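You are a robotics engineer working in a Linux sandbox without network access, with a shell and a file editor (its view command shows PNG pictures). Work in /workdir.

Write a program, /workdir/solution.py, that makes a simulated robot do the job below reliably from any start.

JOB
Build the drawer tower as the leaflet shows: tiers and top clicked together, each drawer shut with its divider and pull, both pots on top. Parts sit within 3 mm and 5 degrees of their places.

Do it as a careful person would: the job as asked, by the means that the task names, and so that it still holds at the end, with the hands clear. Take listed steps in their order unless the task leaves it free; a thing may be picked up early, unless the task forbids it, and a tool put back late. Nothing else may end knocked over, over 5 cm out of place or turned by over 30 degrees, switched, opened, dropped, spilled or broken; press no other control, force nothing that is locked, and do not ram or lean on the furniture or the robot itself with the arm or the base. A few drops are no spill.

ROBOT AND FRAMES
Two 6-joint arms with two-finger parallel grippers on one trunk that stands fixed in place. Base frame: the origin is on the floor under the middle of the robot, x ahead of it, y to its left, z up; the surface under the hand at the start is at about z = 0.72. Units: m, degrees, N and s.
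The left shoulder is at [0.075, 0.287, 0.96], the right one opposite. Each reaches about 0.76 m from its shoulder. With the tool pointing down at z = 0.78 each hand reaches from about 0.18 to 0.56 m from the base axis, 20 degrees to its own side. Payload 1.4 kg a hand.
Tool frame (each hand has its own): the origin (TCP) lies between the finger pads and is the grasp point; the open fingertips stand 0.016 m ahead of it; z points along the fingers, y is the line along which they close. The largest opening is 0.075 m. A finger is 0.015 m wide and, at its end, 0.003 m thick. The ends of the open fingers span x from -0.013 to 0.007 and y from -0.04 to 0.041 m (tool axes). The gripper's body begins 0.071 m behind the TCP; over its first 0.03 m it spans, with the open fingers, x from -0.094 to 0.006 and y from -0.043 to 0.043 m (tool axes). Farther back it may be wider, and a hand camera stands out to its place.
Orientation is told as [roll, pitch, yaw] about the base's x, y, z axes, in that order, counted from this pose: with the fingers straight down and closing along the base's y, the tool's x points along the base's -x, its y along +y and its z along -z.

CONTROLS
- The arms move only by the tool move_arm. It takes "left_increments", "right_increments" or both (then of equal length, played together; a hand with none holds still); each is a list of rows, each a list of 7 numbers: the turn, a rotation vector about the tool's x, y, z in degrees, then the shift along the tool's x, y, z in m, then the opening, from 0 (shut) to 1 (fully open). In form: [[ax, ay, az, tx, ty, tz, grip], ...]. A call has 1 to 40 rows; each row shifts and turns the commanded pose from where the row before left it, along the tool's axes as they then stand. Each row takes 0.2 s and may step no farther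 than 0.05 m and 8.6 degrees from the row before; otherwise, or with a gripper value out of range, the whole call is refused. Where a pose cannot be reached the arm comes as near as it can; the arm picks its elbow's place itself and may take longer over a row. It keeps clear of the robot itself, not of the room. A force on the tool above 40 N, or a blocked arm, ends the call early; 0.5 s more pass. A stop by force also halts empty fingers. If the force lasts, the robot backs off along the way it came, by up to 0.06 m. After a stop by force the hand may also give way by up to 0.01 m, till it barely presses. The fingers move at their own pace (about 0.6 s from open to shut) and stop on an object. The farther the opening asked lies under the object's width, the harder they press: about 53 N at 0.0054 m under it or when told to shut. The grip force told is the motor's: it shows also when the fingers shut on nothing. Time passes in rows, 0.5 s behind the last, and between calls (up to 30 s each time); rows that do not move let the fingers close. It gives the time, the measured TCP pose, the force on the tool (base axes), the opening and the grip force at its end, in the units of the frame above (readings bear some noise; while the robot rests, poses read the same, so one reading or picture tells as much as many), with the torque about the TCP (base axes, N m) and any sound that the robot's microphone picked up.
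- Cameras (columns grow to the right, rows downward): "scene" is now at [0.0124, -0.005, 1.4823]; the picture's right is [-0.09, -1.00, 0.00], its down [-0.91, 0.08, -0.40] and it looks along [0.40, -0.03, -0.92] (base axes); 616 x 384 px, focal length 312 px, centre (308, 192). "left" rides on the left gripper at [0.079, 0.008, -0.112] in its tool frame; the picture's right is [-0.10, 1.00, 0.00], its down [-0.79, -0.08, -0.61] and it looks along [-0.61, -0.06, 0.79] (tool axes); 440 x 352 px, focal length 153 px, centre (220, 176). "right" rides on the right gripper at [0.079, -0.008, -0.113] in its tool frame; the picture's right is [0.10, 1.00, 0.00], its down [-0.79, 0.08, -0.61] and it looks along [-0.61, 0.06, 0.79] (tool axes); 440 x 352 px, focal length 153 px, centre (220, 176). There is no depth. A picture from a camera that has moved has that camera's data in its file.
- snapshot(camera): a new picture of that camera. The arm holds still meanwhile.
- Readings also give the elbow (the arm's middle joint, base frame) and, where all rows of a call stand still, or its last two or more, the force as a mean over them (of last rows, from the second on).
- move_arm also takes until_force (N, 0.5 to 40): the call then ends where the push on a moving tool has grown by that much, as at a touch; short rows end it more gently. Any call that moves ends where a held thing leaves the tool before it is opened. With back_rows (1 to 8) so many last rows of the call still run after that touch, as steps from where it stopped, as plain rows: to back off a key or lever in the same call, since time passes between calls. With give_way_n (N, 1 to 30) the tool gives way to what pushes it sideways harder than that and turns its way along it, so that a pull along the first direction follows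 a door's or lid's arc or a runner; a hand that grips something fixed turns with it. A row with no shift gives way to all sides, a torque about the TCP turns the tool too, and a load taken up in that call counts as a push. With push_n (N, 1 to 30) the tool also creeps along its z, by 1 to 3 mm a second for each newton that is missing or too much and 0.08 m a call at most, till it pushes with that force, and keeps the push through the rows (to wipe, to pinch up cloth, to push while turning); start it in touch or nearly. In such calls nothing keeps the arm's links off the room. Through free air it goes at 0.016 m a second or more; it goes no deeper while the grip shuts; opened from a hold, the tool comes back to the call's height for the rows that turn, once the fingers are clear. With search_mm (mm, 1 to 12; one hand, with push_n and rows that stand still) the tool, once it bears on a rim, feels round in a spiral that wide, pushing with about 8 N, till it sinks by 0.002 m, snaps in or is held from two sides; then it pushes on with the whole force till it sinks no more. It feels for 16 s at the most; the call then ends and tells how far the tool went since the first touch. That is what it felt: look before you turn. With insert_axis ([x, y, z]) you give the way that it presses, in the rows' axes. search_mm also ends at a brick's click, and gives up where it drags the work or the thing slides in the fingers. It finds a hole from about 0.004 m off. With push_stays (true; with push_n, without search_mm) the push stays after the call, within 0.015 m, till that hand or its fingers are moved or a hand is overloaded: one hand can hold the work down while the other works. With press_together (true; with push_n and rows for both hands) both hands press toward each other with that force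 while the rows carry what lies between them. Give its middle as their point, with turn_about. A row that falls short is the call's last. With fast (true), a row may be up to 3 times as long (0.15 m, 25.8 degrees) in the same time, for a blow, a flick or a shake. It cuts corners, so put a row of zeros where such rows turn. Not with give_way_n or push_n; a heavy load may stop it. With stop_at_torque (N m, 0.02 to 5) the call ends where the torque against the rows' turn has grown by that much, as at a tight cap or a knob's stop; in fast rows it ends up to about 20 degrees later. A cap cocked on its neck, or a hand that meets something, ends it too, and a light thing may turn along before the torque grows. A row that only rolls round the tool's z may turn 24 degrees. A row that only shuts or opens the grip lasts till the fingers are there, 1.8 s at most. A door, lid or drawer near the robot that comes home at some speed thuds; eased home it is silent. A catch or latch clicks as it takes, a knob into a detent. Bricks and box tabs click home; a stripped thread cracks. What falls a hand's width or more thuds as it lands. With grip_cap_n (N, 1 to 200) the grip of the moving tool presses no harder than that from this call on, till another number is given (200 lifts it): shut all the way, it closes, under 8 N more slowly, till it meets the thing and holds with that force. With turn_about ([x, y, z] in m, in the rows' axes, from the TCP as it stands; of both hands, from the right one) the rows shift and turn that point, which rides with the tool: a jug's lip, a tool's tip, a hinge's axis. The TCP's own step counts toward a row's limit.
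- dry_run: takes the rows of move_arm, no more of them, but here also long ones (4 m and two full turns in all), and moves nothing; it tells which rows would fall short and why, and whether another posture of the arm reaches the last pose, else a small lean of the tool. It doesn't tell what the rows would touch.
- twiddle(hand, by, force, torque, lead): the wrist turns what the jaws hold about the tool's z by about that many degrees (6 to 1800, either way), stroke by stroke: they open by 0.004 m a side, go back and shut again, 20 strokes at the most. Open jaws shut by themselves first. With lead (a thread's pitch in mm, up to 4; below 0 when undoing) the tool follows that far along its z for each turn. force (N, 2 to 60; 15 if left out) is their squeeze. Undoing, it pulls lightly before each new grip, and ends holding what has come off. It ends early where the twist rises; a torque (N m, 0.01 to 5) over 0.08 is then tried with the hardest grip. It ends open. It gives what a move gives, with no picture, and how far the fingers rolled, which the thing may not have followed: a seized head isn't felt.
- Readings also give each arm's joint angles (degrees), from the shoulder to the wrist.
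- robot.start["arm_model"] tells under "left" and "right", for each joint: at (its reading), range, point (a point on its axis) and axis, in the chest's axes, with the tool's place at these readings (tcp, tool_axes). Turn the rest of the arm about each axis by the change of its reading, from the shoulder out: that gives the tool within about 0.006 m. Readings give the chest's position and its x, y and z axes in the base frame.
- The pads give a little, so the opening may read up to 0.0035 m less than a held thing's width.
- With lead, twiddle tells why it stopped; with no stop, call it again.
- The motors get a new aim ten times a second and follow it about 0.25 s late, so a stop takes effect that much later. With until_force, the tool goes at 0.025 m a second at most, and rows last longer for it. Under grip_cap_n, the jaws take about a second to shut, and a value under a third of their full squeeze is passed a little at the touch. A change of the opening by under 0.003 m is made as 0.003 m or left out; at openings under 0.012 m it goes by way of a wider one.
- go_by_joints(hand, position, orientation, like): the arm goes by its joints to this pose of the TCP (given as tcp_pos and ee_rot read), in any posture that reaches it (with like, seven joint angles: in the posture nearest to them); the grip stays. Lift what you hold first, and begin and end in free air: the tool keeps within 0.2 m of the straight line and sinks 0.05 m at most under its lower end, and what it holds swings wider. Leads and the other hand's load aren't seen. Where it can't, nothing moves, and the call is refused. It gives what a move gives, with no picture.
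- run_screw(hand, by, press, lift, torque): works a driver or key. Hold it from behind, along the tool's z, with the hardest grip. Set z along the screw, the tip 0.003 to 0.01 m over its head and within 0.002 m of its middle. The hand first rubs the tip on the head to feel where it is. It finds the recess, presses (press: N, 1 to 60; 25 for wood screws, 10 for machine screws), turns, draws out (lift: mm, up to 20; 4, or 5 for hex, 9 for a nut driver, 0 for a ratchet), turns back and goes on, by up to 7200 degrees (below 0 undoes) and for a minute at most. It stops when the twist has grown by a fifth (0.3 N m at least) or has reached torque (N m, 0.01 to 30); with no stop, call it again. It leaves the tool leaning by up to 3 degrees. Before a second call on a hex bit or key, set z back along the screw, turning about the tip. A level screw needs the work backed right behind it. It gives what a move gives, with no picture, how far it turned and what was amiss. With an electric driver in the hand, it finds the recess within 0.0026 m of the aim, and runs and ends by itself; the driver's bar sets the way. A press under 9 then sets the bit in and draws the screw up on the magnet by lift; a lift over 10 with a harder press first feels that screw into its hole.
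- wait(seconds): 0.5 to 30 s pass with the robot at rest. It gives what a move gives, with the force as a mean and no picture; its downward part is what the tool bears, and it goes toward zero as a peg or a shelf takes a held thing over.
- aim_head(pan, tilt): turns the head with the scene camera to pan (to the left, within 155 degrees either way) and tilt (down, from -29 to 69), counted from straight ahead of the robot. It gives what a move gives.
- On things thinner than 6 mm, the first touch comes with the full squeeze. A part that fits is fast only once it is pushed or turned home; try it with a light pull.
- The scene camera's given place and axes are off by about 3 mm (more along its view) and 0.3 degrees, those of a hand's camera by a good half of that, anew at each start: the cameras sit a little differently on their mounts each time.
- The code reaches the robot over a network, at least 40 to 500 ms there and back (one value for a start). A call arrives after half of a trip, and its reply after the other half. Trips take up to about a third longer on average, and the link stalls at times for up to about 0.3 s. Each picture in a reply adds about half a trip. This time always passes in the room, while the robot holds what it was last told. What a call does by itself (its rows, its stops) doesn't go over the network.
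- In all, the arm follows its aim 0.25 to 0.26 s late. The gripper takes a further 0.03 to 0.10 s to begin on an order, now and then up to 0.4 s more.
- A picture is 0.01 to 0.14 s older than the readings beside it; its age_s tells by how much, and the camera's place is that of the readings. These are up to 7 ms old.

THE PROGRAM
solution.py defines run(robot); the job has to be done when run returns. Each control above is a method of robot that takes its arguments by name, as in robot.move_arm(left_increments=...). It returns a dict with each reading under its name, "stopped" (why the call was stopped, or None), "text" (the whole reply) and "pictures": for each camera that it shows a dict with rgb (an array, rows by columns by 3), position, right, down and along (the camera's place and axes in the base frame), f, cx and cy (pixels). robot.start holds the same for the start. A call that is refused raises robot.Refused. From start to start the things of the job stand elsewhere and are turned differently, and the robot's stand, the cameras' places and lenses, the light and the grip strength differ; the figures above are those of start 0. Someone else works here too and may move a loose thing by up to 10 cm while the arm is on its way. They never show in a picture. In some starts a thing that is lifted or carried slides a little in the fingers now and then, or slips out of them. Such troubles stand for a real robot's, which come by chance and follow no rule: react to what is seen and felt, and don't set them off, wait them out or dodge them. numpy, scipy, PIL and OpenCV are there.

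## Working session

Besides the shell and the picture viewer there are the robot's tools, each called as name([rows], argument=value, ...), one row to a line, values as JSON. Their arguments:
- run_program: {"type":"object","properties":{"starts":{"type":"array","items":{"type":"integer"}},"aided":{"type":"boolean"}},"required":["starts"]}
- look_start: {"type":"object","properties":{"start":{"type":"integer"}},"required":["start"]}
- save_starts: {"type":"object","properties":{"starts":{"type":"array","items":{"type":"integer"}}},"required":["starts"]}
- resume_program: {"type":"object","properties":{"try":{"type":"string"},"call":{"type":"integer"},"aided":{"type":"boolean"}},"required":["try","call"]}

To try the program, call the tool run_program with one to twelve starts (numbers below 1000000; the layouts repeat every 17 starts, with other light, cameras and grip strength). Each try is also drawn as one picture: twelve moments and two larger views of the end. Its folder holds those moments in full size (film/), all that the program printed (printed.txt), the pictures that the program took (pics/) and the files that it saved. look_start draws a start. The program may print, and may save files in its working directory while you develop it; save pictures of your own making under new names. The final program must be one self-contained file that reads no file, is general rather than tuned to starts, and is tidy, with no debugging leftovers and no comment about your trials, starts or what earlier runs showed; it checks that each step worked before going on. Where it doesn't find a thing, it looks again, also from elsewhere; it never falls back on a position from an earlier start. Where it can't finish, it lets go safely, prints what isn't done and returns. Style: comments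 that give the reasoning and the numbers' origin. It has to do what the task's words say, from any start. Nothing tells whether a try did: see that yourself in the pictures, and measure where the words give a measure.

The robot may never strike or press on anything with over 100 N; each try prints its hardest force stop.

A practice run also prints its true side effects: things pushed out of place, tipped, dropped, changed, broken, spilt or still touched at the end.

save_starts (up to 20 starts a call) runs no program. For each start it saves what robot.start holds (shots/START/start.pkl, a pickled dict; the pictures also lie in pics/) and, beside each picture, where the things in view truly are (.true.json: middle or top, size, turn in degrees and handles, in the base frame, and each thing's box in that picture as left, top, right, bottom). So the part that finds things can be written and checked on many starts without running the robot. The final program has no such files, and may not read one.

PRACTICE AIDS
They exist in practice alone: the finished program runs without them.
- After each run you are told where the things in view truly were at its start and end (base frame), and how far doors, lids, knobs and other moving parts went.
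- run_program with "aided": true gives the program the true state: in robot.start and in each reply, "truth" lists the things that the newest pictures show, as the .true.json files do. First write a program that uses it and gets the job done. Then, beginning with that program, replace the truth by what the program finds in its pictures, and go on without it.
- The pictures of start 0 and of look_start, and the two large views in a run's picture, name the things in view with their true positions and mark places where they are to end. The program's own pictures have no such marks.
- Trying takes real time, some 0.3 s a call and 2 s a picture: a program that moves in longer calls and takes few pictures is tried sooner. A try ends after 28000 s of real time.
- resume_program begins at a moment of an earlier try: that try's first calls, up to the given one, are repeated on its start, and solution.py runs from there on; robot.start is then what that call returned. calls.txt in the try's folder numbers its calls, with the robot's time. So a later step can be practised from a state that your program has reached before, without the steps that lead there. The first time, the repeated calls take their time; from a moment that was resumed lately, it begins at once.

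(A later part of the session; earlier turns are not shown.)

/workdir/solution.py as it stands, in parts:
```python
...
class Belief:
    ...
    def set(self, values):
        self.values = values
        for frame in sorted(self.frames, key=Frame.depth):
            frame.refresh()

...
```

```bash
cd /workdir; cat src/80_job.py
```

```text
# ---------------------------------------------------------------------------------------------
# The job.
# ---------------------------------------------------------------------------------------------

class Joint:
    """How a part goes into its seat on another part.

    The fits have about half a millimetre of play, less than the arm's scatter. So the part goes in
    tilted, its lowest corner (the pivot) well inside the opening; it is dragged until that corner
    meets the wall, and set straight on the way down. The soft arm makes a drag of 4 mm about 1 N.
    A step is the pivot's x, y, z from its seated place (mm) and the pitch and roll (degrees).
    A part that is less than its catch (mm) over the seat can only go down into it."""

    def __init__(self, seat, pivot, entry, rest, play, catch=3.5, nod=0):
        self.seat, self.pivot, self.play, self.catch = pose(np.array(seat) * MM), np.array(pivot) * MM, play, catch * MM
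        self.entry, self.rest, self.rise = entry, rest, (entry[0][2] + 10) * MM
        self.at_rest = self.seat @ turned_about(self.pivot * Y, nod * DEG * X)

    def poses(self, steps, side, sweep=1):
        """A side of -1 mirrors the steps; with a wider sweep they begin farther inside the opening."""
        return [self.seat @ pose(np.array([side * (x * sweep if x < 0 else x), y, z]) * MM)
                @ turned_about(self.pivot * (side, 1, 1), np.radians([pitch, side * roll, 0]))
                for x, y, z, pitch, roll in steps]

    def stages(self, carrier, side):
        """What a grasp has to allow: the way down from above, and the steps with the full tilt."""
        from_seat = inverse(carrier.pose @ self.seat)
        return rising(self.rise) + [carrier.pose @ T @ from_seat for T in self.poses(self.entry[:3], side)]


# The walls' top is 37 mm over the seat. Going in with its back first, the drawer turns the tier
# into line like the blades of scissors. The last step shuts it.
DRAWER_JOINT = Joint((0, -1.5, 6.7), (42.4, 59.4, 0),
                     [(-3, -5, 46, -4, 7), (-3, -5, 33, -4, 7), (3.5, -5, 33, -4, 7), (4, -5, 29, -4, 2), (2.5, -4.5, 23, -2, 0)],
                     [(1, -4, 12, 0, 0), (0, -3, 1, 0, 0), (0, 4, 0, 0, 0)], spread((0.3, 1.5, 0.1), (0.1, 0.1, 0.3)), catch=20)
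# The inner flange rides on the wall's top, 19.5 mm over the seat, till the outer one, hanging lower,
# is stopped by the wall; then one groove drops over the wall, and is dragged to the notch's side.
PULL_JOINT = Joint((0, -64.9, 15.5), (13, 7, 0),
                   [(-1.5, -3.2, 24, 12, 13), (-1.5, -3.2, 17, 12, 13), (-1, 3.5, 17, 12, 13), (5, 1.5, 16.5, 7, 12),
                    (4, 0.7, 13, 2, 3), (2, 0, 10, 0, 0)],
                   [(0, 2, 3, 0, 0), (0, 2.5, -1.5, 0, 0)], spread((0.3, 0.4, 0.2), (1.5, 0.5, 1)), catch=14.5, nod=3)
# The rails are flared at the top, 31 mm over the seat; only the length is tight.
DIVIDER_JOINT = Joint((0, 12, 4), (39, 0, 0),
                      [(-2.8, 0, 37, 0, 7), (-2.8, 0, 26.5, 0, 7), (4.5, 0, 26.5, 0, 7), (3.5, 0.5, 22, 0, 2),
                       (1.5, 1.5, 17, 0, 0)],
                      [(0, 2.5, 3, 0, 0), (0, 2.5, -1.5, 0, 0)], spread((0.3, 0.4, 0.2), (1.5, 0.2, 0.5)), catch=19)
# The pegs, 6 mm high, find their holes from 1.5 mm off; a spiral under a growing load does the rest.
SPIRAL = [(r * np.cos(r * 5), r * np.sin(r * 5), 4.5 - r, 0, 0) for r in np.arange(1.5, 4.2, 0.2)]
TIER_JOINT = Joint((0, 0, 44), (0, 0, 0), [(0, 0, 10, 0, 0), (0, 0, 3.5, 0, 0), *SPIRAL, (0, 0, -1.5, 0, 0)],
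                   [], spread((0.2, 0.2, 0.7), 0.2))
# The rims of the pots' sockets are 6 mm high.
POT_JOINT = Joint((20, -28, 9), (20, 20, 0),
                  [(-2.5, -2.5, 12, -9, 9), (-2.5, -2.5, 1.5, -9, 9), (3.5, 3.5, 1.5, -9, 9), (3.5, 3.5, 0, -2, 2),
                   (0, 0, -2, 0, 0)],
                  [], spread((0.4, 0.4, 0.3), (0.1, 0.1, 1)))
CUP_JOINT = Joint((-20, 28, 9), (22, 0, 0),
                  [(-3, 0, 12, 0, 9), (-3, 0, 1.5, 0, 9), (4, 0, 1.5, 0, 9), (4, 0, 0, 0, 2), (0, 0, -2, 0, 0)],
                  [], spread((0.4, 0.4, 0.3), 0.1))

SITE = Solid([box(-52 - 12, 52 + 12, -62 - 30, 62 + 8, 0, 155)])  # the tower, with room for fingers
ELBOW_ROOM = Solid([np.vstack([circle(130, 0, 12), circle(130, 50, 12)])])  # all that a leaning gripper sweeps
CLICK_FORCES = (4, 14, 20, 25, 31)  # N; push fits take up to 24 N, and the joints' friction eats some
DRAWER_SLIDE = spread((0, 2, 0), 0)
SHUTTING_OVERSHOOTS = (4 * MM, 6 * MM, 9 * MM)  # the arm gives that much under 1 to 2 N, too little to shift the tower
SWEEPS = (1, 1, 2, 2, 1)  # one for each try: from either side, then again allowing for twice the error
PATIENCE = 8  # setbacks in a row


def alike(thing, T):
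    """The poses that a part's symmetry makes the same as T."""
    return [T @ upright(0, 0, 0, angle) for angle in np.arange(0, 2 * np.pi - 0.01, max(thing.shape.period, np.pi / 4))]


class Job(Handling):
    def __init__(self, robot):
        super().__init__(robot)
        self.site, self.mishaps = None, (Setback, robot.Refused)

    def choose_site(self):
        """Where both hands reach with the fingers straight down and little is in the way. The front
        faces the right arm, which has the pulls and dividers on its side."""
        options = []
        for x, y in itertools.product(np.arange(0.30, 0.56, 0.01), np.arange(-0.1, 0.05, 0.01)):
            T = upright(x, y, BOARD_TOP, -45 * DEG)
            overhang = max(0, self.bench.off_board(carry(T, TIER.outline)).max())
            options.append((np.hypot(x - 0.34, y + 0.02) + 0.025 * len(self.blockers(T)) + 10 * overhang, T))
        self.site = min(options, key=first_of)[1]

    def blockers(self, site):
        return [thing for thing in self.bench.loose() if thing is not self.bench.tiers[0]
                and SITE.distance(carry(inverse(site) @ thing.pose, thing.shape.outline)).min() < 0]

    def hemmed_in(self, thing):
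        """Whether no hand could take a part beside the finished tower. Tipped pads have too little hold on the tray."""
        ways, skew = self.planner.ways_to_take(thing, [*self.bench.fixed, (SITE, self.site, None)])
        return not ways or (thing.shape is TRAY and skew.any())

    def make_room(self, tier):
        """Before the tower grows by a tier, moves what it would cut off. On a full board, that waits for the next tier."""
        for thing in self.bench.loose():
            if thing is not tier and distances(thing.pose, self.site) < 0.3 and self.hemmed_in(thing):
                with contextlib.suppress(NoGrasp):
                    self.clear_away(thing)

    def fetch(self, thing, goals, waiting=()):
        """Ends with the part in a hand, in a grasp that suits one of the goals; on the way it may be
        put down and taken anew. Without goals, any place will do that leaves room for the waiting parts."""
        for arm in self.bench.arms:
            if arm.held not in (None, thing):
                self.clear_away(arm.held)
        reserved = [(ELBOW_ROOM, other.pose, None) for other in waiting]
        for _ in range(7):
            move = self.take(thing, lambda: self.planner.plan(thing, goals, (SITE, self.site, None), reserved))
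            if move is None:
                neighbour = self.planner.in_the_way(thing, waiting) or next(iter(self.blockers(self.site)), None)
                if len(waiting) > 1 or neighbour in (None, thing, *waiting):
                    break
                self.clear_away(neighbour, [*waiting, thing])
            elif not goals or any(move.goal is goal for goal, _ in goals):
                return move
            else:
                self.put_down(move.arm, move.goal)
        raise NoGrasp(f'there is no way to grasp the {thing.name}')

    def clear_away(self, thing, waiting=()):
        move = self.fetch(thing, [], waiting)
        self.put_down(move.arm, move.goal)

    def rescue(self, thing):
        """Stands a fallen part up. A divider would only just stand, so it stays in a hand instead."""
        move = self.fetch(thing, [])
        flat = thing.shape is DIVIDER and move.grasp.feel
        if flat and (meeting := self.planner.meeting(move.arm)):
            self.hand_over(move.arm, meeting)
        elif flat or thing.shape is not DIVIDER:
            self.put_down(move.arm, move.goal)

    def set_base(self, base):
        for pull in self.bench.pulls:
            if pull.found and not pull.examined:
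                self.inspect(pull)
        for thing in self.blockers(self.site):
            self.clear_away(thing)
        self.make_room(base)
        move = self.fetch(base, [(self.site, PLAIN_LIFT)])
        self.put_down(move.arm, move.goal)
        base.built = True

    def offset(self, thing, carrier, seat):
        """Where a part is, counted from a seat and in its axes."""
        return motion_to(inverse(carrier.pose @ seat) @ thing.pose, np.eye(4))

    def watch_tower(self, arm):
        tower = self.bench.tower()
        return any(thing in tower for thing in self.watch(arm, tower))

    def shake(self, touched, share):
        """Touching the tower may shift it, or a drawer in it."""
        self.bench.tiers[0].loosen(share * standing(2, 1.5))
        if touched.shape is DRAWER:
            touched.loosen(share * DRAWER_SLIDE)

    def height_over(self, thing, T):
        """How far the highest corner of a part's underside is over that underside at pose T."""
        return carry(inverse(T) @ thing.pose, thing.shape.outline * (1, 1, 0))[:, 2].max()

    def insert(self, arm, carrier, joint, side, sweep):
        """One try at bringing the held part home. Tells whether its seat has caught it."""
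        thing = arm.held

        def tools(steps):
            return [carrier.pose @ T @ inverse(thing.local) for T in joint.poses(steps, side, sweep)]

        self.slide(arm, tools(joint.entry)[0])
        self.watch_tower(arm)
        self.settle(arm, tools(joint.entry)[0], 1.5 * MM)
        self.slide(arm, *tools(joint.entry)[1:], pace=0.004, free=False)
        if joint.rest and self.height_over(thing, carrier.pose @ joint.poses(joint.entry, side)[-1]) < 4.5 * MM:
            self.slide(arm, *tools(joint.rest), pace=0.006, free=False)
        self.shake(carrier, 1)
        self.watch_tower(arm)
        # Each wrong place at that depth is 5 mm off or more. Between the side walls there is none.
        beside = np.abs(self.offset(thing, carrier, joint.seat)) - joint.play
        return self.height_over(thing, carrier.pose @ joint.seat) < joint.catch and beside[bool(joint.rest):2].max() < 3.5 * MM

    def look_from_aside(self, arm, carrier, joint):
        """A big part hides the tower when it is right over it, so each try begins with a look from one side."""
        seat = carrier.pose @ joint.seat
        tool = lifted(seat, joint.rise + 0.01) @ inverse(arm.held.local)
        aside = [pose(share * (seat - tool)[:3, 3] * (1, 1, 0)) @ tool for share in (1.2, 0.6, 0)]
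        self.travel_to(arm, aside[int(np.argmax(np.isfinite(posture_cost(arm, np.array(aside)))))])
        if not self.watch_tower(arm):
            raise Setback('the tower is not in its place')

    def lift_out(self, arm, carrier, over):
        """Ends a failed try, unless the drawer comes along: then the part is wedged in its seat, and both go back."""
        wedged = arm.hand.pose
        self.slide(arm, lifted(wedged, max(0, (over - wedged)[2, 3])))
        free = carrier.shape is not DRAWER or carrier in self.watch(arm, self.bench.tower())
        if not free:
            self.slide(arm, wedged, pace=0.006, free=False)
        return free

    def build_in(self, thing, carrier, joint):
        if thing.shape is TIER and not thing.carrier:
            self.make_room(thing)
        seat = carrier.pose @ joint.seat
        move = self.fetch(thing, [(T, joint.stages(carrier, side)) for T in alike(thing, seat) for side in (1, -1)])
        arm, snaps = move.arm, move.arm.snaps
        thing.turn_nearest_to(thing.pose @ inverse(move.goal) @ seat)
        for attempt, sweep in enumerate(SWEEPS):
            if thing.shape is DIVIDER:
                self.show(arm)
            self.look_from_aside(arm, carrier, joint)
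            seat, grasp = carrier.pose @ joint.seat, self.planner.grasps_of(thing)[:1]
            sides = [side for side in (1, -1)
                     if (arm, 0) in self.planner.holds(thing, seat, grasp, joint.stages(carrier, side))] or [1, -1]
            over = lifted(seat, joint.rise) @ inverse(thing.local)
            self.slide(arm, over)
            if self.insert(arm, carrier, joint, sides[attempt % len(sides)], sweep) or not self.lift_out(arm, carrier, over):
                return self.let_go(arm, carrier, joint, arm.snaps > snaps)
        if thing.shape is not DIVIDER:  # it may lie otherwise in the fingers than it seems to, so take it anew
            self.back_off(arm)
            self.clear_away(thing)
        raise Setback(f'the {thing.name} would not go in')

    def let_go(self, arm, carrier, joint, snapped):
        """A part that the fingers held askew sticks on the way down. Let go, it rights itself and drops;
        a light push with the shut fingers makes sure of that."""
        thing = arm.held
        clear, stuck = above(thing, arm.hand.pose, 0.025), self.height_over(thing, carrier.pose @ joint.seat) > 3.5 * MM
        self.release(arm)
        thing.put(carrier.pose @ joint.at_rest, joint.play, carrier)
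        thing.home = joint is TIER_JOINT and snapped
        self.withdraw(arm, clear)
        if stuck:
            arm.grip(0.0)
            self.slide(arm, above(thing, clear, -0.004), pace=0.008, free=False)
            self.withdraw(arm, above(thing, clear, 0.025))
            arm.grip(arm.grasp.opening)
        self.shake(carrier, 0.5)
        # Edge on, a divider that is still stuck would look no different.
        viewers = itertools.chain([] if stuck and thing.shape is DIVIDER else [arm], self.views_round(thing, 2))
        if not any(thing in self.look(viewer, [*self.bench.tower(), thing]) for viewer in viewers):
            raise Setback(f'the {thing.name} is not in its seat')
        thing.built = True

    def click(self, thing):
        """Presses with shut fingers on a tier's floor, amid its four pegs, ever harder till it snaps."""
        floor = (1 - thing.shape.hit(Z, -Z[None])[0][0]) / MM
        pokes = [grasp for along, y in itertools.product((X, Y, unit(X + Y), unit(X - Y)), (4, 2))
                 for grasp in pinches(thing.shape, (0, y, floor), along, 0, -4, gaps=(0,), cost=(4 - y) / 4)]
        ways = self.planner.holds(thing, thing.pose, pokes, rising(0.05))
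        if not ways:
            raise Setback(f'no hand can press on the {thing.name}')
        arm, index = min(ways, key=lambda way: ways[way] + (way[0] in self.parked))
        self.travel_to(arm, above(thing, thing.pose @ pokes[index].pose, 0.02), 0.0)
        if thing not in self.look(arm, self.bench.tower()):
            raise Setback('the tower is not in its place')
        tool, snaps = lifted(thing.pose @ pokes[index].pose, -4 * MM), arm.snaps
        self.slide(arm, lifted(tool, 0.008))
        self.settle(arm, lifted(tool, 0.008), 1.5 * MM)
        angles = arm.hand.solve([tool], arm.hand.angles)[0][0]
        for force in CLICK_FORCES:
            if arm.snaps == snaps:
                self.press(arm, angles, force)
        self.shake(thing, 1)
        thing.home, thing.tries = arm.snaps > snaps, thing.tries + 1
        self.back_off(arm)
        if not thing.home:
            raise Setback(f'the {thing.name} did not click')

    def stands_out(self, drawer):
        return -self.offset(drawer, drawer.carrier, DRAWER_JOINT.seat)[1]

    def pushes(self, pull, way):
        """The cheapest arm and tool pose, told in the tier's frame, with the shut fingertips on the
        knob of a shut drawer, that is also free so far before it."""
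        tier = pull.carrier.carrier.pose
        knob = tier @ DRAWER_JOINT.seat @ PULL_JOINT.seat @ pose((0, PULL.low[1], 0.009))
        skin, tips = gripper_skin(0), np.array([(x, y, TIP) for x in (-8.5 * MM, 7 * MM) for y in (-3 * MM, 3 * MM)])
        before, ends, nearness = pose(-way * knob[:3, 1]), [], []
        for side, lean, roll in itertools.product(np.radians([0, 35, -35, 60, -60]), np.radians([25, 40, 55]),
                                                  np.arange(12) * 30 * DEG):
            R = turn(side * Z) @ turn(lean * X) @ turn(roll * Z) @ FINGERS_DOWN
            tool = knob @ pose(-max(tips @ R.T, key=lambda tip: tip[1]), R)
            if clearance(carry(before @ tool, skin), self.bench.obstacles()) > 5 * MM \
                    and clearance(carry(tool, skin), self.bench.obstacles([pull, pull.carrier])) > 5 * MM:
                ends.append(tool)
                nearness.append(2 - clearance(carry(tool, BODY_SKIN), self.bench.obstacles(), 0.04) / 0.02)
        stages = np.array(ends), before @ ends, before @ ends @ pose(-0.04 * Z)
        options = [(cost + nearness[i] + (arm in self.parked), i, arm) for arm in self.bench.arms if ends
                   for i, cost in enumerate(np.max([posture_cost(arm, tools) for tools in stages], 0))]
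        cost, i, arm = min(options, key=first_of, default=(np.inf, 0, None))
        if not np.isfinite(cost):
            raise Setback('no hand can reach a pull')
        return arm, inverse(tier) @ ends[i]

    def shut(self, pull):
        """Looks at a drawer from in front, and pushes it home by its knob till it is seen to be shut."""
        bench, drawer = self.bench, pull.carrier
        way = max(self.stands_out(drawer), 0) + 0.012
        arm, touch = self.pushes(pull, way)

        def tool(beyond):
            return drawer.carrier.pose @ pose(beyond * Y) @ touch

        self.travel_to(arm, tool(-way) @ pose(-0.04 * Z), 0.0)
        for beyond in (*SHUTTING_OVERSHOOTS, None):
            for other in bench.drawers:
                other.loosen(DRAWER_SLIDE)
            seen = self.look(arm, [*bench.tower(), *bench.drawers, *bench.pulls])
            if not any(thing in seen for thing in bench.tower()):
                raise Setback('the tower is not in its place')
            # Shut to 0.8 mm and known to as much leaves a safe margin to the 3 mm that are allowed.
            measured = (pull in seen or drawer in seen) and np.linalg.norm(drawer.doubt(drawer.carrier)[:3]) < 0.8 * MM
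            drawer.home = measured and self.stands_out(drawer) < 0.8 * MM
            if drawer.home:
                return
            if beyond is None:
                drawer.tries += 1
                raise Setback('a drawer would not shut')
            self.slide(arm, tool(-way))
            self.settle(arm, tool(-way), 1.5 * MM)
            self.slide(arm, tool(beyond), pace=0.003, free=False)
            self.slide(arm, tool(-way), tool(-way) @ pose(-0.04 * Z))
            self.shake(drawer, 1)

    def next_step(self):
        """The first step of the leaflet that is not done yet, as (parts that would do, carrier, joint)."""
        bench = self.bench

        def built_on(carrier, things):
            return next((thing for thing in things if thing.built and thing.carrier is carrier), None)

        steps = []
        for tier, upper in zip(bench.tiers, [*bench.tiers[1:], bench.tray]):
            drawer = built_on(tier, bench.drawers)
            steps += [(bench.drawers, tier, DRAWER_JOINT), (bench.pulls, drawer, PULL_JOINT),
                      (bench.dividers, drawer, DIVIDER_JOINT), ([upper], tier, TIER_JOINT)]
        steps += [([bench.pot], bench.tray, POT_JOINT), ([bench.cup], bench.tray, CUP_JOINT)]
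        return next((step for step in steps if not built_on(step[1], step[0])), None)

    def nearest(self, things):
        """A part that is in a hand, else the one next to the tower."""
        spare = [thing for thing in things if thing.found and not thing.built]
        if not spare:
            raise Setback(f'no {things[0].name} is to be found')
        return min(spare, key=lambda thing: distances(thing.pose, self.site) - isinstance(thing.carrier, Hand))

    def find_tower(self):
        """Makes sure of the tower's place; it may have been pushed or moved by up to 10 cm. Tells whether it was seen."""
        bench, tower = self.bench, self.bench.tower()
        close_views = map(bench.close_view, self.views_of(tower[0].pose[:3, 3], 2, 0.32))
        for view in itertools.chain([bench.overview()], close_views):
            before = bench.belief.snapshot()
            for doubt in (standing(2, 2), standing(35, 12)):
                bench.tiers[0].loosen(doubt)
                if tower[0] in bench.align(view, tower):
                    self.site = bench.tiers[0].pose
                    return True
                bench.belief.restore(before)
        return False

    def review(self, thing, joint):
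        """A part was let go in its seat but not seen there. If it turns out to sit amiss, it is taken anew."""
        thing.loosen(spread(3, 4))
        if not sum(thing in self.look(arm, [*self.bench.tower(), thing]) for arm in self.views_round(thing, 3)):
            thing.forget(upset=True)
        else:
            thing.built = (np.abs(self.offset(thing, thing.carrier, joint.seat)) < spread(2, 5) + 2 * joint.play).all()

    def recover(self):
        """After a setback: hands clear, and a fresh look at the tower."""
        for arm in self.bench.arms:
            if arm not in self.parked:
                self.back_off(arm)
        self.park_both()
        if self.bench.tower() and not self.find_tower():
            self.find_missing()  # a part that has fallen onto it may hide it
            if not self.find_tower():
                raise Setback('the tower is nowhere to be seen')
        things, carrier, joint = self.next_step() or ([], None, None)
        for thing in things:
            if thing.carrier is carrier and not thing.built:
                self.review(thing, joint)

    def advance(self):
        """Does the next thing that is to be done. Tells whether there was one."""
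        bench, step = self.bench, self.next_step()
        unclicked = [thing for thing in (*bench.tiers[1:], bench.tray) if thing.built and not thing.home and thing.tries < 2]
        unshut = [pull for pull in bench.pulls if pull.built and not pull.carrier.home and pull.carrier.tries < 3]
        if self.site is None:
            self.take_stock()
            self.choose_site()
        elif unclicked:
            self.click(unclicked[0])
        elif step:
            self.check_stock()
            fallen = [thing for thing in bench.loose() if thing.fallen and (thing.shape is not DIVIDER or thing in step[0])]
            if fallen:
                self.rescue(fallen[0])
            elif bench.tiers[0].built:
                self.build_in(self.nearest(step[0]), *step[1:])
            else:
                self.set_base(self.nearest(bench.tiers[:1]))
        elif unshut:
            self.shut(max(unshut, key=lambda pull: pull.pose[2, 3]))
        else:
            return False
        return True

    def work(self):
        """Goes on, step by step, till all is done or one step has failed too often."""
        setbacks = 0
        while setbacks < PATIENCE:
            try:
                if setbacks:
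                    self.recover()
                if not self.advance():
                    return
                setbacks = 0
            except self.mishaps as setback:
                print('Setback:', setback)
                setbacks += 1
            for arm in self.bench.arms:
                arm.shunned = arm.shunned + [arm.bound_for] * (arm not in self.parked) if setbacks else []

    def leave(self):
        """Puts down what is still held, and takes the hands away from the work."""
        for arm in self.bench.arms:
            with contextlib.suppress(*self.mishaps):
                if arm not in self.parked:
                    self.back_off(arm)
            for _ in range(3):
                with contextlib.suppress(*self.mishaps):
                    if arm.held:
                        self.clear_away(arm.held)
                    self.park(arm)

    def left_undone(self):
        bench = self.bench
        stacked = [thing for thing in (*bench.tiers[1:], bench.tray) if thing.built]
        return ([f'the {thing.name} is not built in' for thing in bench.things if not thing.built]
                + [f'the {thing.name} was not heard to click' for thing in stacked if not thing.home]
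                + ['a drawer was not seen shut' for drawer in bench.drawers if drawer.built and not drawer.home])


def run(robot):
    job = Job(robot)
    job.work()
    job.leave()
    undone = job.left_undone()
    print('Not done: ' + '; '.join(undone) + '.' if undone else 'The drawer tower is built.')
```

```bash
cd /workdir; awk 'length>130 {print FILENAME": "FNR": "length}' solution.py; python3 - <<'E'
import ast,re,collections
src=open('solution.py').read()
t=ast.parse(src)
names=set()
for n in ast.walk(t):
    if isinstance(n,(ast.FunctionDef,ast.ClassDef)): names.add(n.name)
    if isinstance(n,ast.Name) and isinstance(n.ctx,ast.Store): names.add(n.id)
    if isinstance(n,ast.Attribute) and isinstance(n.ctx,ast.Store): names.add(n.attr)
    if isinstance(n,ast.alias): names.add(n.asname or n.name)
print([n for n in names if len(re.findall(r'\b'+re.escape(n)+r'\b',src))<2])
E
wc -l solution.py; cat t24.out
```

```text
['__len__', 'run']
2519 solution.py
```

run_program(starts=[420,421,422,423,424,425,426,427,428,429,430,431])

```text
start 420: the program ran to its end; ended at 903 s after 533 calls; force stops 0; side effects: none; picture: runs/062_start420/film.png
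truly, at the start (base frame, m): drawer tier middle [0.455, 0.008, 0.751], turned 73.0 degrees; drawer pull middle [0.267, -0.221, 0.736], turned 92.0 degrees; small drawer middle [0.335, 0.225, 0.743], turned 40.0 degrees; drawer divider middle [0.54, -0.273, 0.741], turned -89.0 degrees; drawer pull middle [0.339, -0.327, 0.736], turned 151.0 degrees; small drawer middle [0.305, -0.033, 0.743], turned -85.0 degrees; drawer divider middle [0.488, -0.274, 0.741], turned -89.0 degrees; drawer divider middle [0.436, -0.275, 0.741], turned -89.0 degrees; drawer pull middle [0.305, -0.142, 0.736], turned 39.0 degrees; small drawer middle [0.307, 0.379, 0.743], turned 166.0 degrees; pen cup middle [0.38, -0.137, 0.756], turned -139.0 degrees; clip pot middle [0.316, 0.096, 0.743], turned -124.0 degrees; drawer tier middle [0.526, 0.328, 0.751], turned 163.0 degrees; drawer tier middle [0.491, 0.181, 0.751], turned -85.0 degrees; top tray middle [0.514, -0.16, 0.736], turned 94.0 degrees; work board middle [0.409, 0.024, 0.727], turned -89.0 degrees
truly, at the end (base frame, m): drawer tier middle [0.343, -0.022, 0.751], turned -46.0 degrees; drawer pull middle [0.294, -0.068, 0.757], turned -46.0 degrees; small drawer middle [0.342, -0.023, 0.795], turned -45.0 degrees; drawer pull middle [0.295, -0.07, 0.846], turned -46.0 degrees; small drawer middle [0.341, -0.023, 0.75], turned -46.0 degrees; drawer pull middle [0.295, -0.068, 0.802], turned -45.0 degrees; small drawer middle [0.341, -0.024, 0.839], turned -46.0 degrees; pen cup middle [0.349, 0.012, 0.898], turned 175.0 degrees; clip pot middle [0.337, -0.056, 0.885], turned -135.0 degrees; drawer tier middle [0.343, -0.022, 0.795], turned -46.0 degrees; drawer tier middle [0.343, -0.022, 0.839], turned -45.0 degrees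; top tray middle [0.343, -0.022, 0.869], turned -46.0 degrees
The drawer tower is built.

start 421: the program ran to its end; ended at 778 s after 435 calls; force stops 0; side effects: none; picture: runs/062_start421/film.png
truly, at the start (base frame, m): drawer tier middle [0.469, -0.072, 0.751], turned -90.0 degrees; drawer pull middle [0.274, -0.203, 0.736], turned 42.0 degrees; small drawer middle [0.305, 0.135, 0.743], turned 60.0 degrees; drawer divider middle [0.524, -0.372, 0.741], turned -90.0 degrees; drawer pull middle [0.253, -0.277, 0.736], turned -69.0 degrees; small drawer middle [0.313, -0.121, 0.743], turned 92.0 degrees; drawer divider middle [0.472, -0.372, 0.741], turned -90.0 degrees; drawer divider middle [0.42, -0.371, 0.741], turned -90.0 degrees; drawer pull middle [0.361, -0.332, 0.736], turned 134.0 degrees; small drawer middle [0.31, 0.288, 0.743], turned 125.0 degrees; pen cup middle [0.346, -0.22, 0.756], turned 127.0 degrees; clip pot middle [0.301, -0.033, 0.743], turned -98.0 degrees; drawer tier middle [0.463, 0.342, 0.751], turned 176.0 degrees; drawer tier middle [0.514, 0.076, 0.751], turned 48.0 degrees; top tray middle [0.54, -0.226, 0.736], turned -94.0 degrees; work board middle [0.399, -0.071, 0.727], turned -90.0 degrees
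truly, at the end (base frame, m): drawer tier middle [0.347, -0.018, 0.751], turned -45.0 degrees; drawer pull middle [0.299, -0.064, 0.757], turned -45.0 degrees; small drawer middle [0.346, -0.019, 0.75], turned -45.0 degrees; drawer pull middle [0.299, -0.064, 0.802], turned -45.0 degrees; small drawer middle [0.346, -0.019, 0.839], turned -45.0 degrees; drawer pull middle [0.299, -0.064, 0.846], turned -45.0 degrees; small drawer middle [0.345, -0.018, 0.795], turned -45.0 degrees; pen cup middle [0.353, 0.017, 0.898], turned -143.0 degrees; clip pot middle [0.34, -0.052, 0.885], turned -135.0 degrees; drawer tier middle [0.347, -0.018, 0.795], turned -45.0 degrees; drawer tier middle [0.347, -0.018, 0.839], turned -45.0 degrees; top tray middle [0.347, -0.018, 0.869], turned -45.0 degrees
The drawer tower is built.

start 422: the program ran to its end; ended at 935 s after 460 calls; force stops 0; side effects: none; picture: runs/062_start422/film.png
truly, at the start (base frame, m): drawer tier middle [0.486, 0.076, 0.751], turned -91.0 degrees; drawer pull middle [0.299, -0.144, 0.736], turned 5.0 degrees; small drawer middle [0.335, 0.26, 0.743], turned -95.0 degrees; drawer divider middle [0.534, -0.225, 0.741], turned -91.0 degrees; drawer pull middle [0.358, -0.213, 0.736], turned -6.0 degrees; small drawer middle [0.338, -0.033, 0.743], turned 23.0 degrees; drawer divider middle [0.482, -0.224, 0.741], turned -91.0 degrees; drawer divider middle [0.43, -0.223, 0.741], turned -91.0 degrees; drawer pull middle [0.241, -0.025, 0.736], turned 124.0 degrees; small drawer middle [0.322, 0.468, 0.743], turned -38.0 degrees; pen cup middle [0.269, -0.257, 0.756], turned 100.0 degrees; clip pot middle [0.334, 0.16, 0.743], turned -37.0 degrees; drawer tier middle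 [0.529, 0.4, 0.751], turned -62.0 degrees; drawer tier middle [0.53, 0.218, 0.751], turned 96.0 degrees; top tray middle [0.505, -0.072, 0.736], turned 95.0 degrees; work board middle [0.416, 0.078, 0.727], turned -91.0 degrees
truly, at the end (base frame, m): drawer tier middle [0.369, -0.003, 0.751], turned -45.0 degrees; drawer pull middle [0.322, -0.05, 0.802], turned -45.0 degrees; small drawer middle [0.367, -0.004, 0.75], turned -45.0 degrees; drawer pull middle [0.322, -0.051, 0.846], turned -45.0 degrees; small drawer middle [0.368, -0.004, 0.795], turned -45.0 degrees; drawer pull middle [0.321, -0.05, 0.757], turned -45.0 degrees; small drawer middle [0.368, -0.005, 0.839], turned -45.0 degrees; pen cup middle [0.374, 0.031, 0.898], turned -171.0 degrees; clip pot middle [0.364, -0.038, 0.885], turned -134.0 degrees; drawer tier middle [0.369, -0.003, 0.795], turned -45.0 degrees; drawer tier middle [0.369, -0.003, 0.839], turned -44.0 degrees; top tray middle [0.369, -0.003, 0.869], turned -44.0 degrees
Setback: the pen cup has been moved
The drawer tower is built.

start 423: the program ran to its end; ended at 721 s after 475 calls; force stops 0; side effects: none; picture: runs/062_start423/film.png
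truly, at the start (base frame, m): drawer tier middle [0.582, -0.079, 0.751], turned -90.0 degrees; drawer pull middle [0.462, -0.305, 0.736], turned -103.0 degrees; small drawer middle [0.386, 0.065, 0.743], turned 98.0 degrees; drawer divider middle [0.637, -0.378, 0.741], turned -90.0 degrees; drawer pull middle [0.359, -0.337, 0.736], turned 10.0 degrees; small drawer middle [0.421, -0.133, 0.743], turned 83.0 degrees; drawer divider middle [0.585, -0.379, 0.741], turned -90.0 degrees; drawer divider middle [0.533, -0.379, 0.741], turned -90.0 degrees; drawer pull middle [0.355, -0.383, 0.736], turned -113.0 degrees; small drawer middle [0.395, 0.205, 0.743], turned 8.0 degrees; pen cup middle [0.449, -0.233, 0.756], turned -5.0 degrees; clip pot middle [0.417, -0.024, 0.743], turned -78.0 degrees; drawer tier middle [0.582, 0.297, 0.751], turned -66.0 degrees; drawer tier middle [0.573, 0.047, 0.751], turned -98.0 degrees; top tray middle [0.577, -0.254, 0.736], turned 173.0 degrees; work board middle [0.512, -0.079, 0.727], turned -90.0 degrees
truly, at the end (base frame, m): drawer tier middle [0.423, -0.075, 0.751], turned -46.0 degrees; drawer pull middle [0.374, -0.122, 0.757], turned -46.0 degrees; small drawer middle [0.421, -0.076, 0.75], turned -46.0 degrees; drawer divider middle [0.43, -0.067, 0.84], turned -46.0 degrees; drawer pull middle [0.375, -0.122, 0.802], turned -46.0 degrees; small drawer middle [0.422, -0.076, 0.839], turned -46.0 degrees; drawer pull middle [0.375, -0.121, 0.846], turned -46.0 degrees; small drawer middle [0.422, -0.076, 0.795], turned -46.0 degrees; pen cup middle [0.43, -0.041, 0.898], turned -7.0 degrees; clip pot middle [0.417, -0.109, 0.885], turned -136.0 degrees; drawer tier middle [0.423, -0.075, 0.795], turned -46.0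 degrees; drawer tier middle [0.423, -0.075, 0.839], turned -46.0 degrees; top tray middle [0.423, -0.075, 0.869], turned -46.0 degrees
The drawer tower is built.

start 424: the program ran to its end; ended at 832 s after 517 calls; force stops 0; side effects: none; picture: runs/062_start424/film.png
truly, at the start (base frame, m): drawer tier middle [0.428, 0.101, 0.751], turned -89.0 degrees; drawer pull middle [0.189, -0.072, 0.736], turned 118.0 degrees; small drawer middle [0.271, 0.279, 0.743], turned -93.0 degrees; drawer divider middle [0.487, -0.199, 0.741], turned -89.0 degrees; drawer pull middle [0.295, -0.188, 0.736], turned 59.0 degrees; small drawer middle [0.293, 0.026, 0.743], turned -180.0 degrees; drawer divider middle [0.435, -0.199, 0.741], turned -89.0 degrees; drawer divider middle [0.383, -0.2, 0.741], turned -89.0 degrees; drawer pull middle [0.232, -0.193, 0.736], turned 163.0 degrees; small drawer middle [0.223, 0.395, 0.743], turned -97.0 degrees; pen cup middle [0.307, -0.112, 0.756], turned -103.0 degrees; clip pot middle [0.306, 0.141, 0.743], turned 140.0 degrees; drawer tier middle [0.465, 0.443, 0.751], turned -35.0 degrees; drawer tier middle [0.441, 0.256, 0.751], turned -85.0 degrees; top tray middle [0.493, -0.031, 0.736], turned -74.0 degrees; work board middle [0.358, 0.1, 0.727], turned -89.0 degrees
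truly, at the end (base frame, m): drawer tier middle [0.333, -0.036, 0.751], turned -45.0 degrees; drawer pull middle [0.286, -0.083, 0.846], turned -45.0 degrees; small drawer middle [0.332, -0.037, 0.795], turned -45.0 degrees; drawer pull middle [0.285, -0.083, 0.757], turned -45.0 degrees; small drawer middle [0.332, -0.037, 0.75], turned -45.0 degrees; drawer pull middle [0.286, -0.083, 0.802], turned -45.0 degrees; small drawer middle [0.332, -0.037, 0.839], turned -45.0 degrees; pen cup middle [0.338, -0.002, 0.898], turned -149.0 degrees; clip pot middle [0.328, -0.07, 0.885], turned 45.0 degrees; drawer tier middle [0.333, -0.036, 0.795], turned -45.0 degrees; drawer tier middle [0.333, -0.036, 0.839], turned -45.0 degrees; top tray middle [0.333, -0.036, 0.869], turned -45.0 degrees; work board middle [0.358, 0.1, 0.727], turned -89.0 degrees
Setback: the drawer has been moved
The drawer tower is built.

start 425: the program ran to its end; ended at 867 s after 453 calls; force stops 0; side effects: none; picture: runs/062_start425/film.png
truly, at the start (base frame, m): drawer tier middle [0.399, -0.083, 0.751], turned -9.0 degrees; drawer pull middle [0.336, -0.334, 0.736], turned -94.0 degrees; small drawer middle [0.229, 0.146, 0.743], turned 134.0 degrees; drawer divider middle [0.48, -0.366, 0.741], turned -90.0 degrees; drawer pull middle [0.273, -0.417, 0.736], turned 90.0 degrees; small drawer middle [0.251, -0.12, 0.743], turned -86.0 degrees; drawer divider middle [0.428, -0.366, 0.741], turned -90.0 degrees; drawer divider middle [0.376, -0.366, 0.741], turned -90.0 degrees; drawer pull middle [0.208, -0.275, 0.736], turned 106.0 degrees; small drawer middle [0.246, 0.327, 0.743], turned -35.0 degrees; pen cup middle [0.204, -0.377, 0.756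], turned -73.0 degrees; clip pot middle [0.286, -0.001, 0.743], turned 94.0 degrees; drawer tier middle [0.467, 0.332, 0.751], turned 136.0 degrees; drawer tier middle [0.479, 0.089, 0.751], turned -70.0 degrees; top tray middle [0.449, -0.24, 0.736], turned -74.0 degrees; work board middle [0.356, -0.066, 0.727], turned -90.0 degrees
truly, at the end (base frame, m): drawer tier middle [0.344, -0.023, 0.751], turned -45.0 degrees; drawer pull middle [0.296, -0.069, 0.802], turned -45.0 degrees; small drawer middle [0.342, -0.024, 0.795], turned -45.0 degrees; drawer pull middle [0.297, -0.07, 0.846], turned -45.0 degrees; small drawer middle [0.343, -0.024, 0.75], turned -45.0 degrees; drawer pull middle [0.296, -0.069, 0.757], turned -45.0 degrees; small drawer middle [0.343, -0.025, 0.839], turned -45.0 degrees; pen cup middle [0.35, 0.012, 0.898], turned 61.0 degrees; clip pot middle [0.339, -0.057, 0.885], turned 45.0 degrees; drawer tier middle [0.344, -0.023, 0.795], turned -45.0 degrees; drawer tier middle [0.344, -0.023, 0.839], turned -45.0 degrees; top tray middle [0.344, -0.023, 0.869], turned -45.0 degrees
The drawer tower is built.

start 426: the program ran to its end; ended at 894 s after 469 calls; force stops 0; side effects: none; picture: runs/062_start426/film.png
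truly, at the start (base frame, m): drawer tier middle [0.428, -0.024, 0.751], turned -89.0 degrees; drawer pull middle [0.296, -0.273, 0.736], turned 97.0 degrees; small drawer middle [0.311, 0.165, 0.743], turned 35.0 degrees; drawer divider middle [0.491, -0.323, 0.741], turned -89.0 degrees; drawer pull middle [0.199, -0.228, 0.736], turned -104.0 degrees; small drawer middle [0.255, -0.084, 0.743], turned -85.0 degrees; drawer divider middle [0.439, -0.324, 0.741], turned -89.0 degrees; drawer divider middle [0.387, -0.325, 0.741], turned -89.0 degrees; drawer pull middle [0.308, -0.373, 0.736], turned 168.0 degrees; small drawer middle [0.226, 0.316, 0.743], turned 169.0 degrees; pen cup middle [0.286, -0.184, 0.756], turned -69.0 degrees; clip pot middle [0.31, 0.048, 0.743], turned 12.0 degrees; drawer tier middle [0.466, 0.338, 0.751], turned 29.0 degrees; drawer tier middle [0.492, 0.112, 0.751], turned 84.0 degrees; top tray middle [0.486, -0.184, 0.736], turned 37.0 degrees; work board middle [0.358, -0.026, 0.727], turned -89.0 degrees
truly, at the end (base frame, m): drawer tier middle [0.351, -0.044, 0.751], turned -44.0 degrees; drawer pull middle [0.305, -0.092, 0.757], turned -44.0 degrees; small drawer middle [0.35, -0.045, 0.75], turned -44.0 degrees; drawer divider middle [0.358, -0.036, 0.84], turned 136.0 degrees; drawer pull middle [0.305, -0.092, 0.802], turned -44.0 degrees; small drawer middle [0.35, -0.045, 0.839], turned -44.0 degrees; drawer pull middle [0.305, -0.093, 0.846], turned -44.0 degrees; small drawer middle [0.35, -0.045, 0.795], turned -44.0 degrees; pen cup middle [0.356, -0.009, 0.898], turned -67.0 degrees; clip pot middle [0.346, -0.078, 0.885], turned 46.0 degrees; drawer tier middle [0.351, -0.044, 0.795], turned -44.0 degrees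; drawer tier middle [0.351, -0.044, 0.839], turned -44.0 degrees; top tray middle [0.351, -0.044, 0.869], turned -44.0 degrees
The drawer tower is built.

start 427: the program ran to its end; ended at 1078 s after 553 calls; force stops 0; side effects: none; picture: runs/062_start427/film.png
truly, at the start (base frame, m): drawer tier middle [0.522, 0.004, 0.751], turned -91.0 degrees; drawer pull middle [0.339, -0.223, 0.736], turned -103.0 degrees; small drawer middle [0.336, 0.172, 0.743], turned -139.0 degrees; drawer divider middle [0.571, -0.297, 0.741], turned -91.0 degrees; drawer pull middle [0.291, -0.215, 0.736], turned -63.0 degrees; small drawer middle [0.346, -0.047, 0.743], turned -87.0 degrees; drawer divider middle [0.519, -0.296, 0.741], turned -91.0 degrees; drawer divider middle [0.467, -0.295, 0.741], turned -91.0 degrees; drawer pull middle [0.32, -0.308, 0.736], turned 21.0 degrees; small drawer middle [0.336, 0.401, 0.743], turned 151.0 degrees; pen cup middle [0.404, -0.189, 0.756], turned -79.0 degrees; clip pot middle [0.358, 0.063, 0.743], turned -79.0 degrees; drawer tier middle [0.573, 0.354, 0.751], turned -96.0 degrees; drawer tier middle [0.497, 0.149, 0.751], turned 83.0 degrees; top tray middle [0.531, -0.137, 0.736], turned -81.0 degrees; work board middle [0.452, 0.006, 0.727], turned -91.0 degrees
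truly, at the end (base frame, m): drawer tier middle [0.367, -0.057, 0.751], turned -52.0 degrees; drawer pull middle [0.313, -0.098, 0.757], turned -53.0 degrees; small drawer middle [0.365, -0.059, 0.75], turned -53.0 degrees; drawer pull middle [0.314, -0.098, 0.802], turned -52.0 degrees; small drawer middle [0.366, -0.059, 0.795], turned -52.0 degrees; drawer pull middle [0.314, -0.098, 0.846], turned -52.0 degrees; small drawer middle [0.366, -0.059, 0.839], turned -52.0 degrees; pen cup middle [0.377, -0.024, 0.898], turned 49.0 degrees; clip pot middle [0.356, -0.09, 0.885], turned -52.0 degrees; drawer tier middle [0.367, -0.057, 0.795], turned -52.0 degrees; drawer tier middle [0.367, -0.057, 0.839], turned -52.0 degrees; top tray middle [0.367, -0.057, 0.869], turned -52.0 degrees
Setback: the top tray has slipped out
The drawer tower is built.

start 428: the program ran to its end; ended at 728 s after 445 calls; force stops 0; side effects: none; picture: runs/062_start428/film.png
truly, at the start (base frame, m): drawer tier middle [0.48, -0.08, 0.751], turned -90.0 degrees; drawer pull middle [0.297, -0.324, 0.736], turned -65.0 degrees; small drawer middle [0.296, 0.156, 0.743], turned -134.0 degrees; drawer divider middle [0.535, -0.38, 0.741], turned -90.0 degrees; drawer pull middle [0.286, -0.411, 0.736], turned -28.0 degrees; small drawer middle [0.305, -0.135, 0.743], turned -86.0 degrees; drawer divider middle [0.483, -0.38, 0.741], turned -90.0 degrees; drawer divider middle [0.431, -0.38, 0.741], turned -90.0 degrees; drawer pull middle [0.377, -0.267, 0.736], turned 31.0 degrees; small drawer middle [0.302, 0.328, 0.743], turned 159.0 degrees; pen cup middle [0.247, -0.253, 0.756], turned 140.0 degrees; clip pot middle [0.358, -0.037, 0.743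], turned 63.0 degrees; drawer tier middle [0.534, 0.246, 0.751], turned -152.0 degrees; drawer tier middle [0.495, 0.075, 0.751], turned -86.0 degrees; top tray middle [0.545, -0.22, 0.736], turned -111.0 degrees; work board middle [0.41, -0.08, 0.727], turned -90.0 degrees
truly, at the end (base frame, m): drawer tier middle [0.348, -0.023, 0.751], turned -45.0 degrees; drawer pull middle [0.301, -0.07, 0.802], turned -45.0 degrees; small drawer middle [0.347, -0.024, 0.795], turned -45.0 degrees; drawer divider middle [0.355, -0.015, 0.84], turned 135.0 degrees; drawer pull middle [0.3, -0.07, 0.846], turned -45.0 degrees; small drawer middle [0.347, -0.024, 0.75], turned -45.0 degrees; drawer pull middle [0.3, -0.07, 0.757], turned -45.0 degrees; small drawer middle [0.347, -0.024, 0.839], turned -45.0 degrees; pen cup middle [0.353, 0.011, 0.898], turned 95.0 degrees; clip pot middle [0.343, -0.057, 0.885], turned 135.0 degrees; drawer tier middle [0.348, -0.023, 0.795], turned -45.0 degrees; drawer tier middle [0.348, -0.023, 0.839], turned -45.0 degrees; top tray middle [0.348, -0.023, 0.869], turned -45.0 degrees
The drawer tower is built.

start 429: the program ran to its end; ended at 933 s after 471 calls; force stops 0; side effects: none; picture: runs/062_start429/film.png
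truly, at the start (base frame, m): drawer tier middle [0.514, 0.084, 0.751], turned 82.0 degrees; drawer pull middle [0.333, -0.235, 0.736], turned -79.0 degrees; small drawer middle [0.304, 0.229, 0.743], turned -102.0 degrees; drawer divider middle [0.527, -0.222, 0.741], turned -91.0 degrees; drawer pull middle [0.256, -0.254, 0.736], turned -51.0 degrees; small drawer middle [0.303, 0.029, 0.743], turned -87.0 degrees; drawer divider middle [0.475, -0.221, 0.741], turned -91.0 degrees; drawer divider middle [0.423, -0.219, 0.741], turned -91.0 degrees; drawer pull middle [0.239, -0.055, 0.736], turned -156.0 degrees; small drawer middle [0.346, 0.452, 0.743], turned -41.0 degrees; pen cup middle [0.372, -0.131, 0.756], turned -66.0 degrees; clip pot middle [0.299, 0.131, 0.743], turned 88.0 degrees; drawer tier middle [0.542, 0.411, 0.751], turned -177.0 degrees; drawer tier middle [0.498, 0.234, 0.751], turned -87.0 degrees; top tray middle [0.5, -0.044, 0.736], turned -95.0 degrees; work board middle [0.409, 0.081, 0.727], turned -91.0 degrees
truly, at the end (base frame, m): drawer tier middle [0.345, -0.007, 0.751], turned -45.0 degrees; drawer pull middle [0.297, -0.053, 0.802], turned -45.0 degrees; small drawer middle [0.344, -0.008, 0.75], turned -46.0 degrees; drawer pull middle [0.297, -0.054, 0.846], turned -45.0 degrees; small drawer middle [0.343, -0.007, 0.795], turned -45.0 degrees; drawer pull middle [0.297, -0.054, 0.757], turned -46.0 degrees; small drawer middle [0.344, -0.008, 0.839], turned -45.0 degrees; pen cup middle [0.351, 0.028, 0.898], turned -111.0 degrees; clip pot middle [0.339, -0.041, 0.885], turned 135.0 degrees; drawer tier middle [0.345, -0.007, 0.795], turned -45.0 degrees; drawer tier middle [0.345, -0.007, 0.839], turned -45.0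 degrees; top tray middle [0.345, -0.007, 0.869], turned -45.0 degrees
Setback: a straight move fell short
Setback: a straight move fell short
The drawer tower is built.

start 430: the program ran to its end; ended at 677 s after 393 calls; force stops 0; side effects: none; picture: runs/062_start430/film.png
truly, at the start (base frame, m): drawer tier middle [0.431, 0.018, 0.751], turned 14.0 degrees; drawer pull middle [0.313, -0.175, 0.736], turned 175.0 degrees; small drawer middle [0.254, 0.242, 0.743], turned -9.0 degrees; drawer divider middle [0.484, -0.274, 0.741], turned -92.0 degrees; drawer pull middle [0.306, -0.29, 0.736], turned -107.0 degrees; small drawer middle [0.263, -0.021, 0.743], turned -88.0 degrees; drawer divider middle [0.432, -0.272, 0.741], turned -92.0 degrees; drawer divider middle [0.38, -0.27, 0.741], turned -92.0 degrees; drawer pull middle [0.264, -0.266, 0.736], turned -2.0 degrees; small drawer middle [0.287, 0.398, 0.743], turned 63.0 degrees; pen cup middle [0.218, -0.164, 0.756], turned -148.0 degrees; clip pot middle [0.291, 0.125, 0.743], turned 93.0 degrees; drawer tier middle [0.463, 0.406, 0.751], turned 16.0 degrees; drawer tier middle [0.46, 0.182, 0.751], turned -88.0 degrees; top tray middle [0.449, -0.132, 0.736], turned -96.0 degrees; work board middle [0.37, 0.031, 0.727], turned -92.0 degrees
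truly, at the end (base frame, m): drawer tier middle [0.345, -0.016, 0.751], turned -45.0 degrees; drawer pull middle [0.298, -0.063, 0.757], turned -45.0 degrees; small drawer middle [0.344, -0.018, 0.75], turned -45.0 degrees; drawer pull middle [0.298, -0.063, 0.846], turned -45.0 degrees; small drawer middle [0.344, -0.018, 0.795], turned -45.0 degrees; drawer pull middle [0.298, -0.064, 0.802], turned -45.0 degrees; small drawer middle [0.344, -0.017, 0.839], turned -45.0 degrees; pen cup middle [0.351, 0.018, 0.898], turned 32.0 degrees; clip pot middle [0.34, -0.05, 0.885], turned 135.0 degrees; drawer tier middle [0.345, -0.016, 0.795], turned -45.0 degrees; drawer tier middle [0.345, -0.016, 0.839], turned -45.0 degrees; top tray middle [0.345, -0.016, 0.869], turned -45.0 degrees
The drawer tower is built.

start 431: the program ran to its end; ended at 784 s after 399 calls; force stops 0; side effects: none; picture: runs/062_start431/film.png
truly, at the start (base frame, m): drawer tier middle [0.483, -0.01, 0.751], turned -90.0 degrees; drawer pull middle [0.275, -0.36, 0.736], turned 34.0 degrees; small drawer middle [0.327, 0.169, 0.743], turned -94.0 degrees; drawer divider middle [0.541, -0.31, 0.741], turned -90.0 degrees; drawer pull middle [0.348, -0.187, 0.736], turned -57.0 degrees; small drawer middle [0.309, -0.067, 0.743], turned -86.0 degrees; drawer divider middle [0.489, -0.31, 0.741], turned -90.0 degrees; drawer divider middle [0.437, -0.31, 0.741], turned -90.0 degrees; drawer pull middle [0.354, -0.318, 0.736], turned -67.0 degrees; small drawer middle [0.314, 0.366, 0.743], turned -71.0 degrees; pen cup middle [0.364, -0.249, 0.756], turned 17.0 degrees; clip pot middle [0.301, 0.055, 0.743], turned 100.0 degrees; drawer tier middle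 [0.502, 0.317, 0.751], turned 28.0 degrees; drawer tier middle [0.494, 0.111, 0.751], turned -94.0 degrees; top tray middle [0.53, -0.147, 0.736], turned -173.0 degrees; work board middle [0.413, -0.011, 0.727], turned -90.0 degrees
truly, at the end (base frame, m): drawer tier middle [0.359, -0.031, 0.751], turned -45.0 degrees; drawer pull middle [0.311, -0.078, 0.846], turned -45.0 degrees; small drawer middle [0.358, -0.032, 0.75], turned -45.0 degrees; drawer pull middle [0.312, -0.079, 0.757], turned -45.0 degrees; small drawer middle [0.358, -0.032, 0.795], turned -45.0 degrees; drawer pull middle [0.312, -0.078, 0.802], turned -45.0 degrees; small drawer middle [0.358, -0.032, 0.839], turned -45.0 degrees; pen cup middle [0.364, 0.004, 0.898], turned 18.0 degrees; clip pot middle [0.353, -0.065, 0.885], turned -45.0 degrees; drawer tier middle [0.359, -0.031, 0.795], turned -45.0 degrees; drawer tier middle [0.359, -0.031, 0.839], turned -45.0 degrees; top tray middle [0.359, -0.031, 0.869], turned -45.0 degrees
The drawer tower is built.
```

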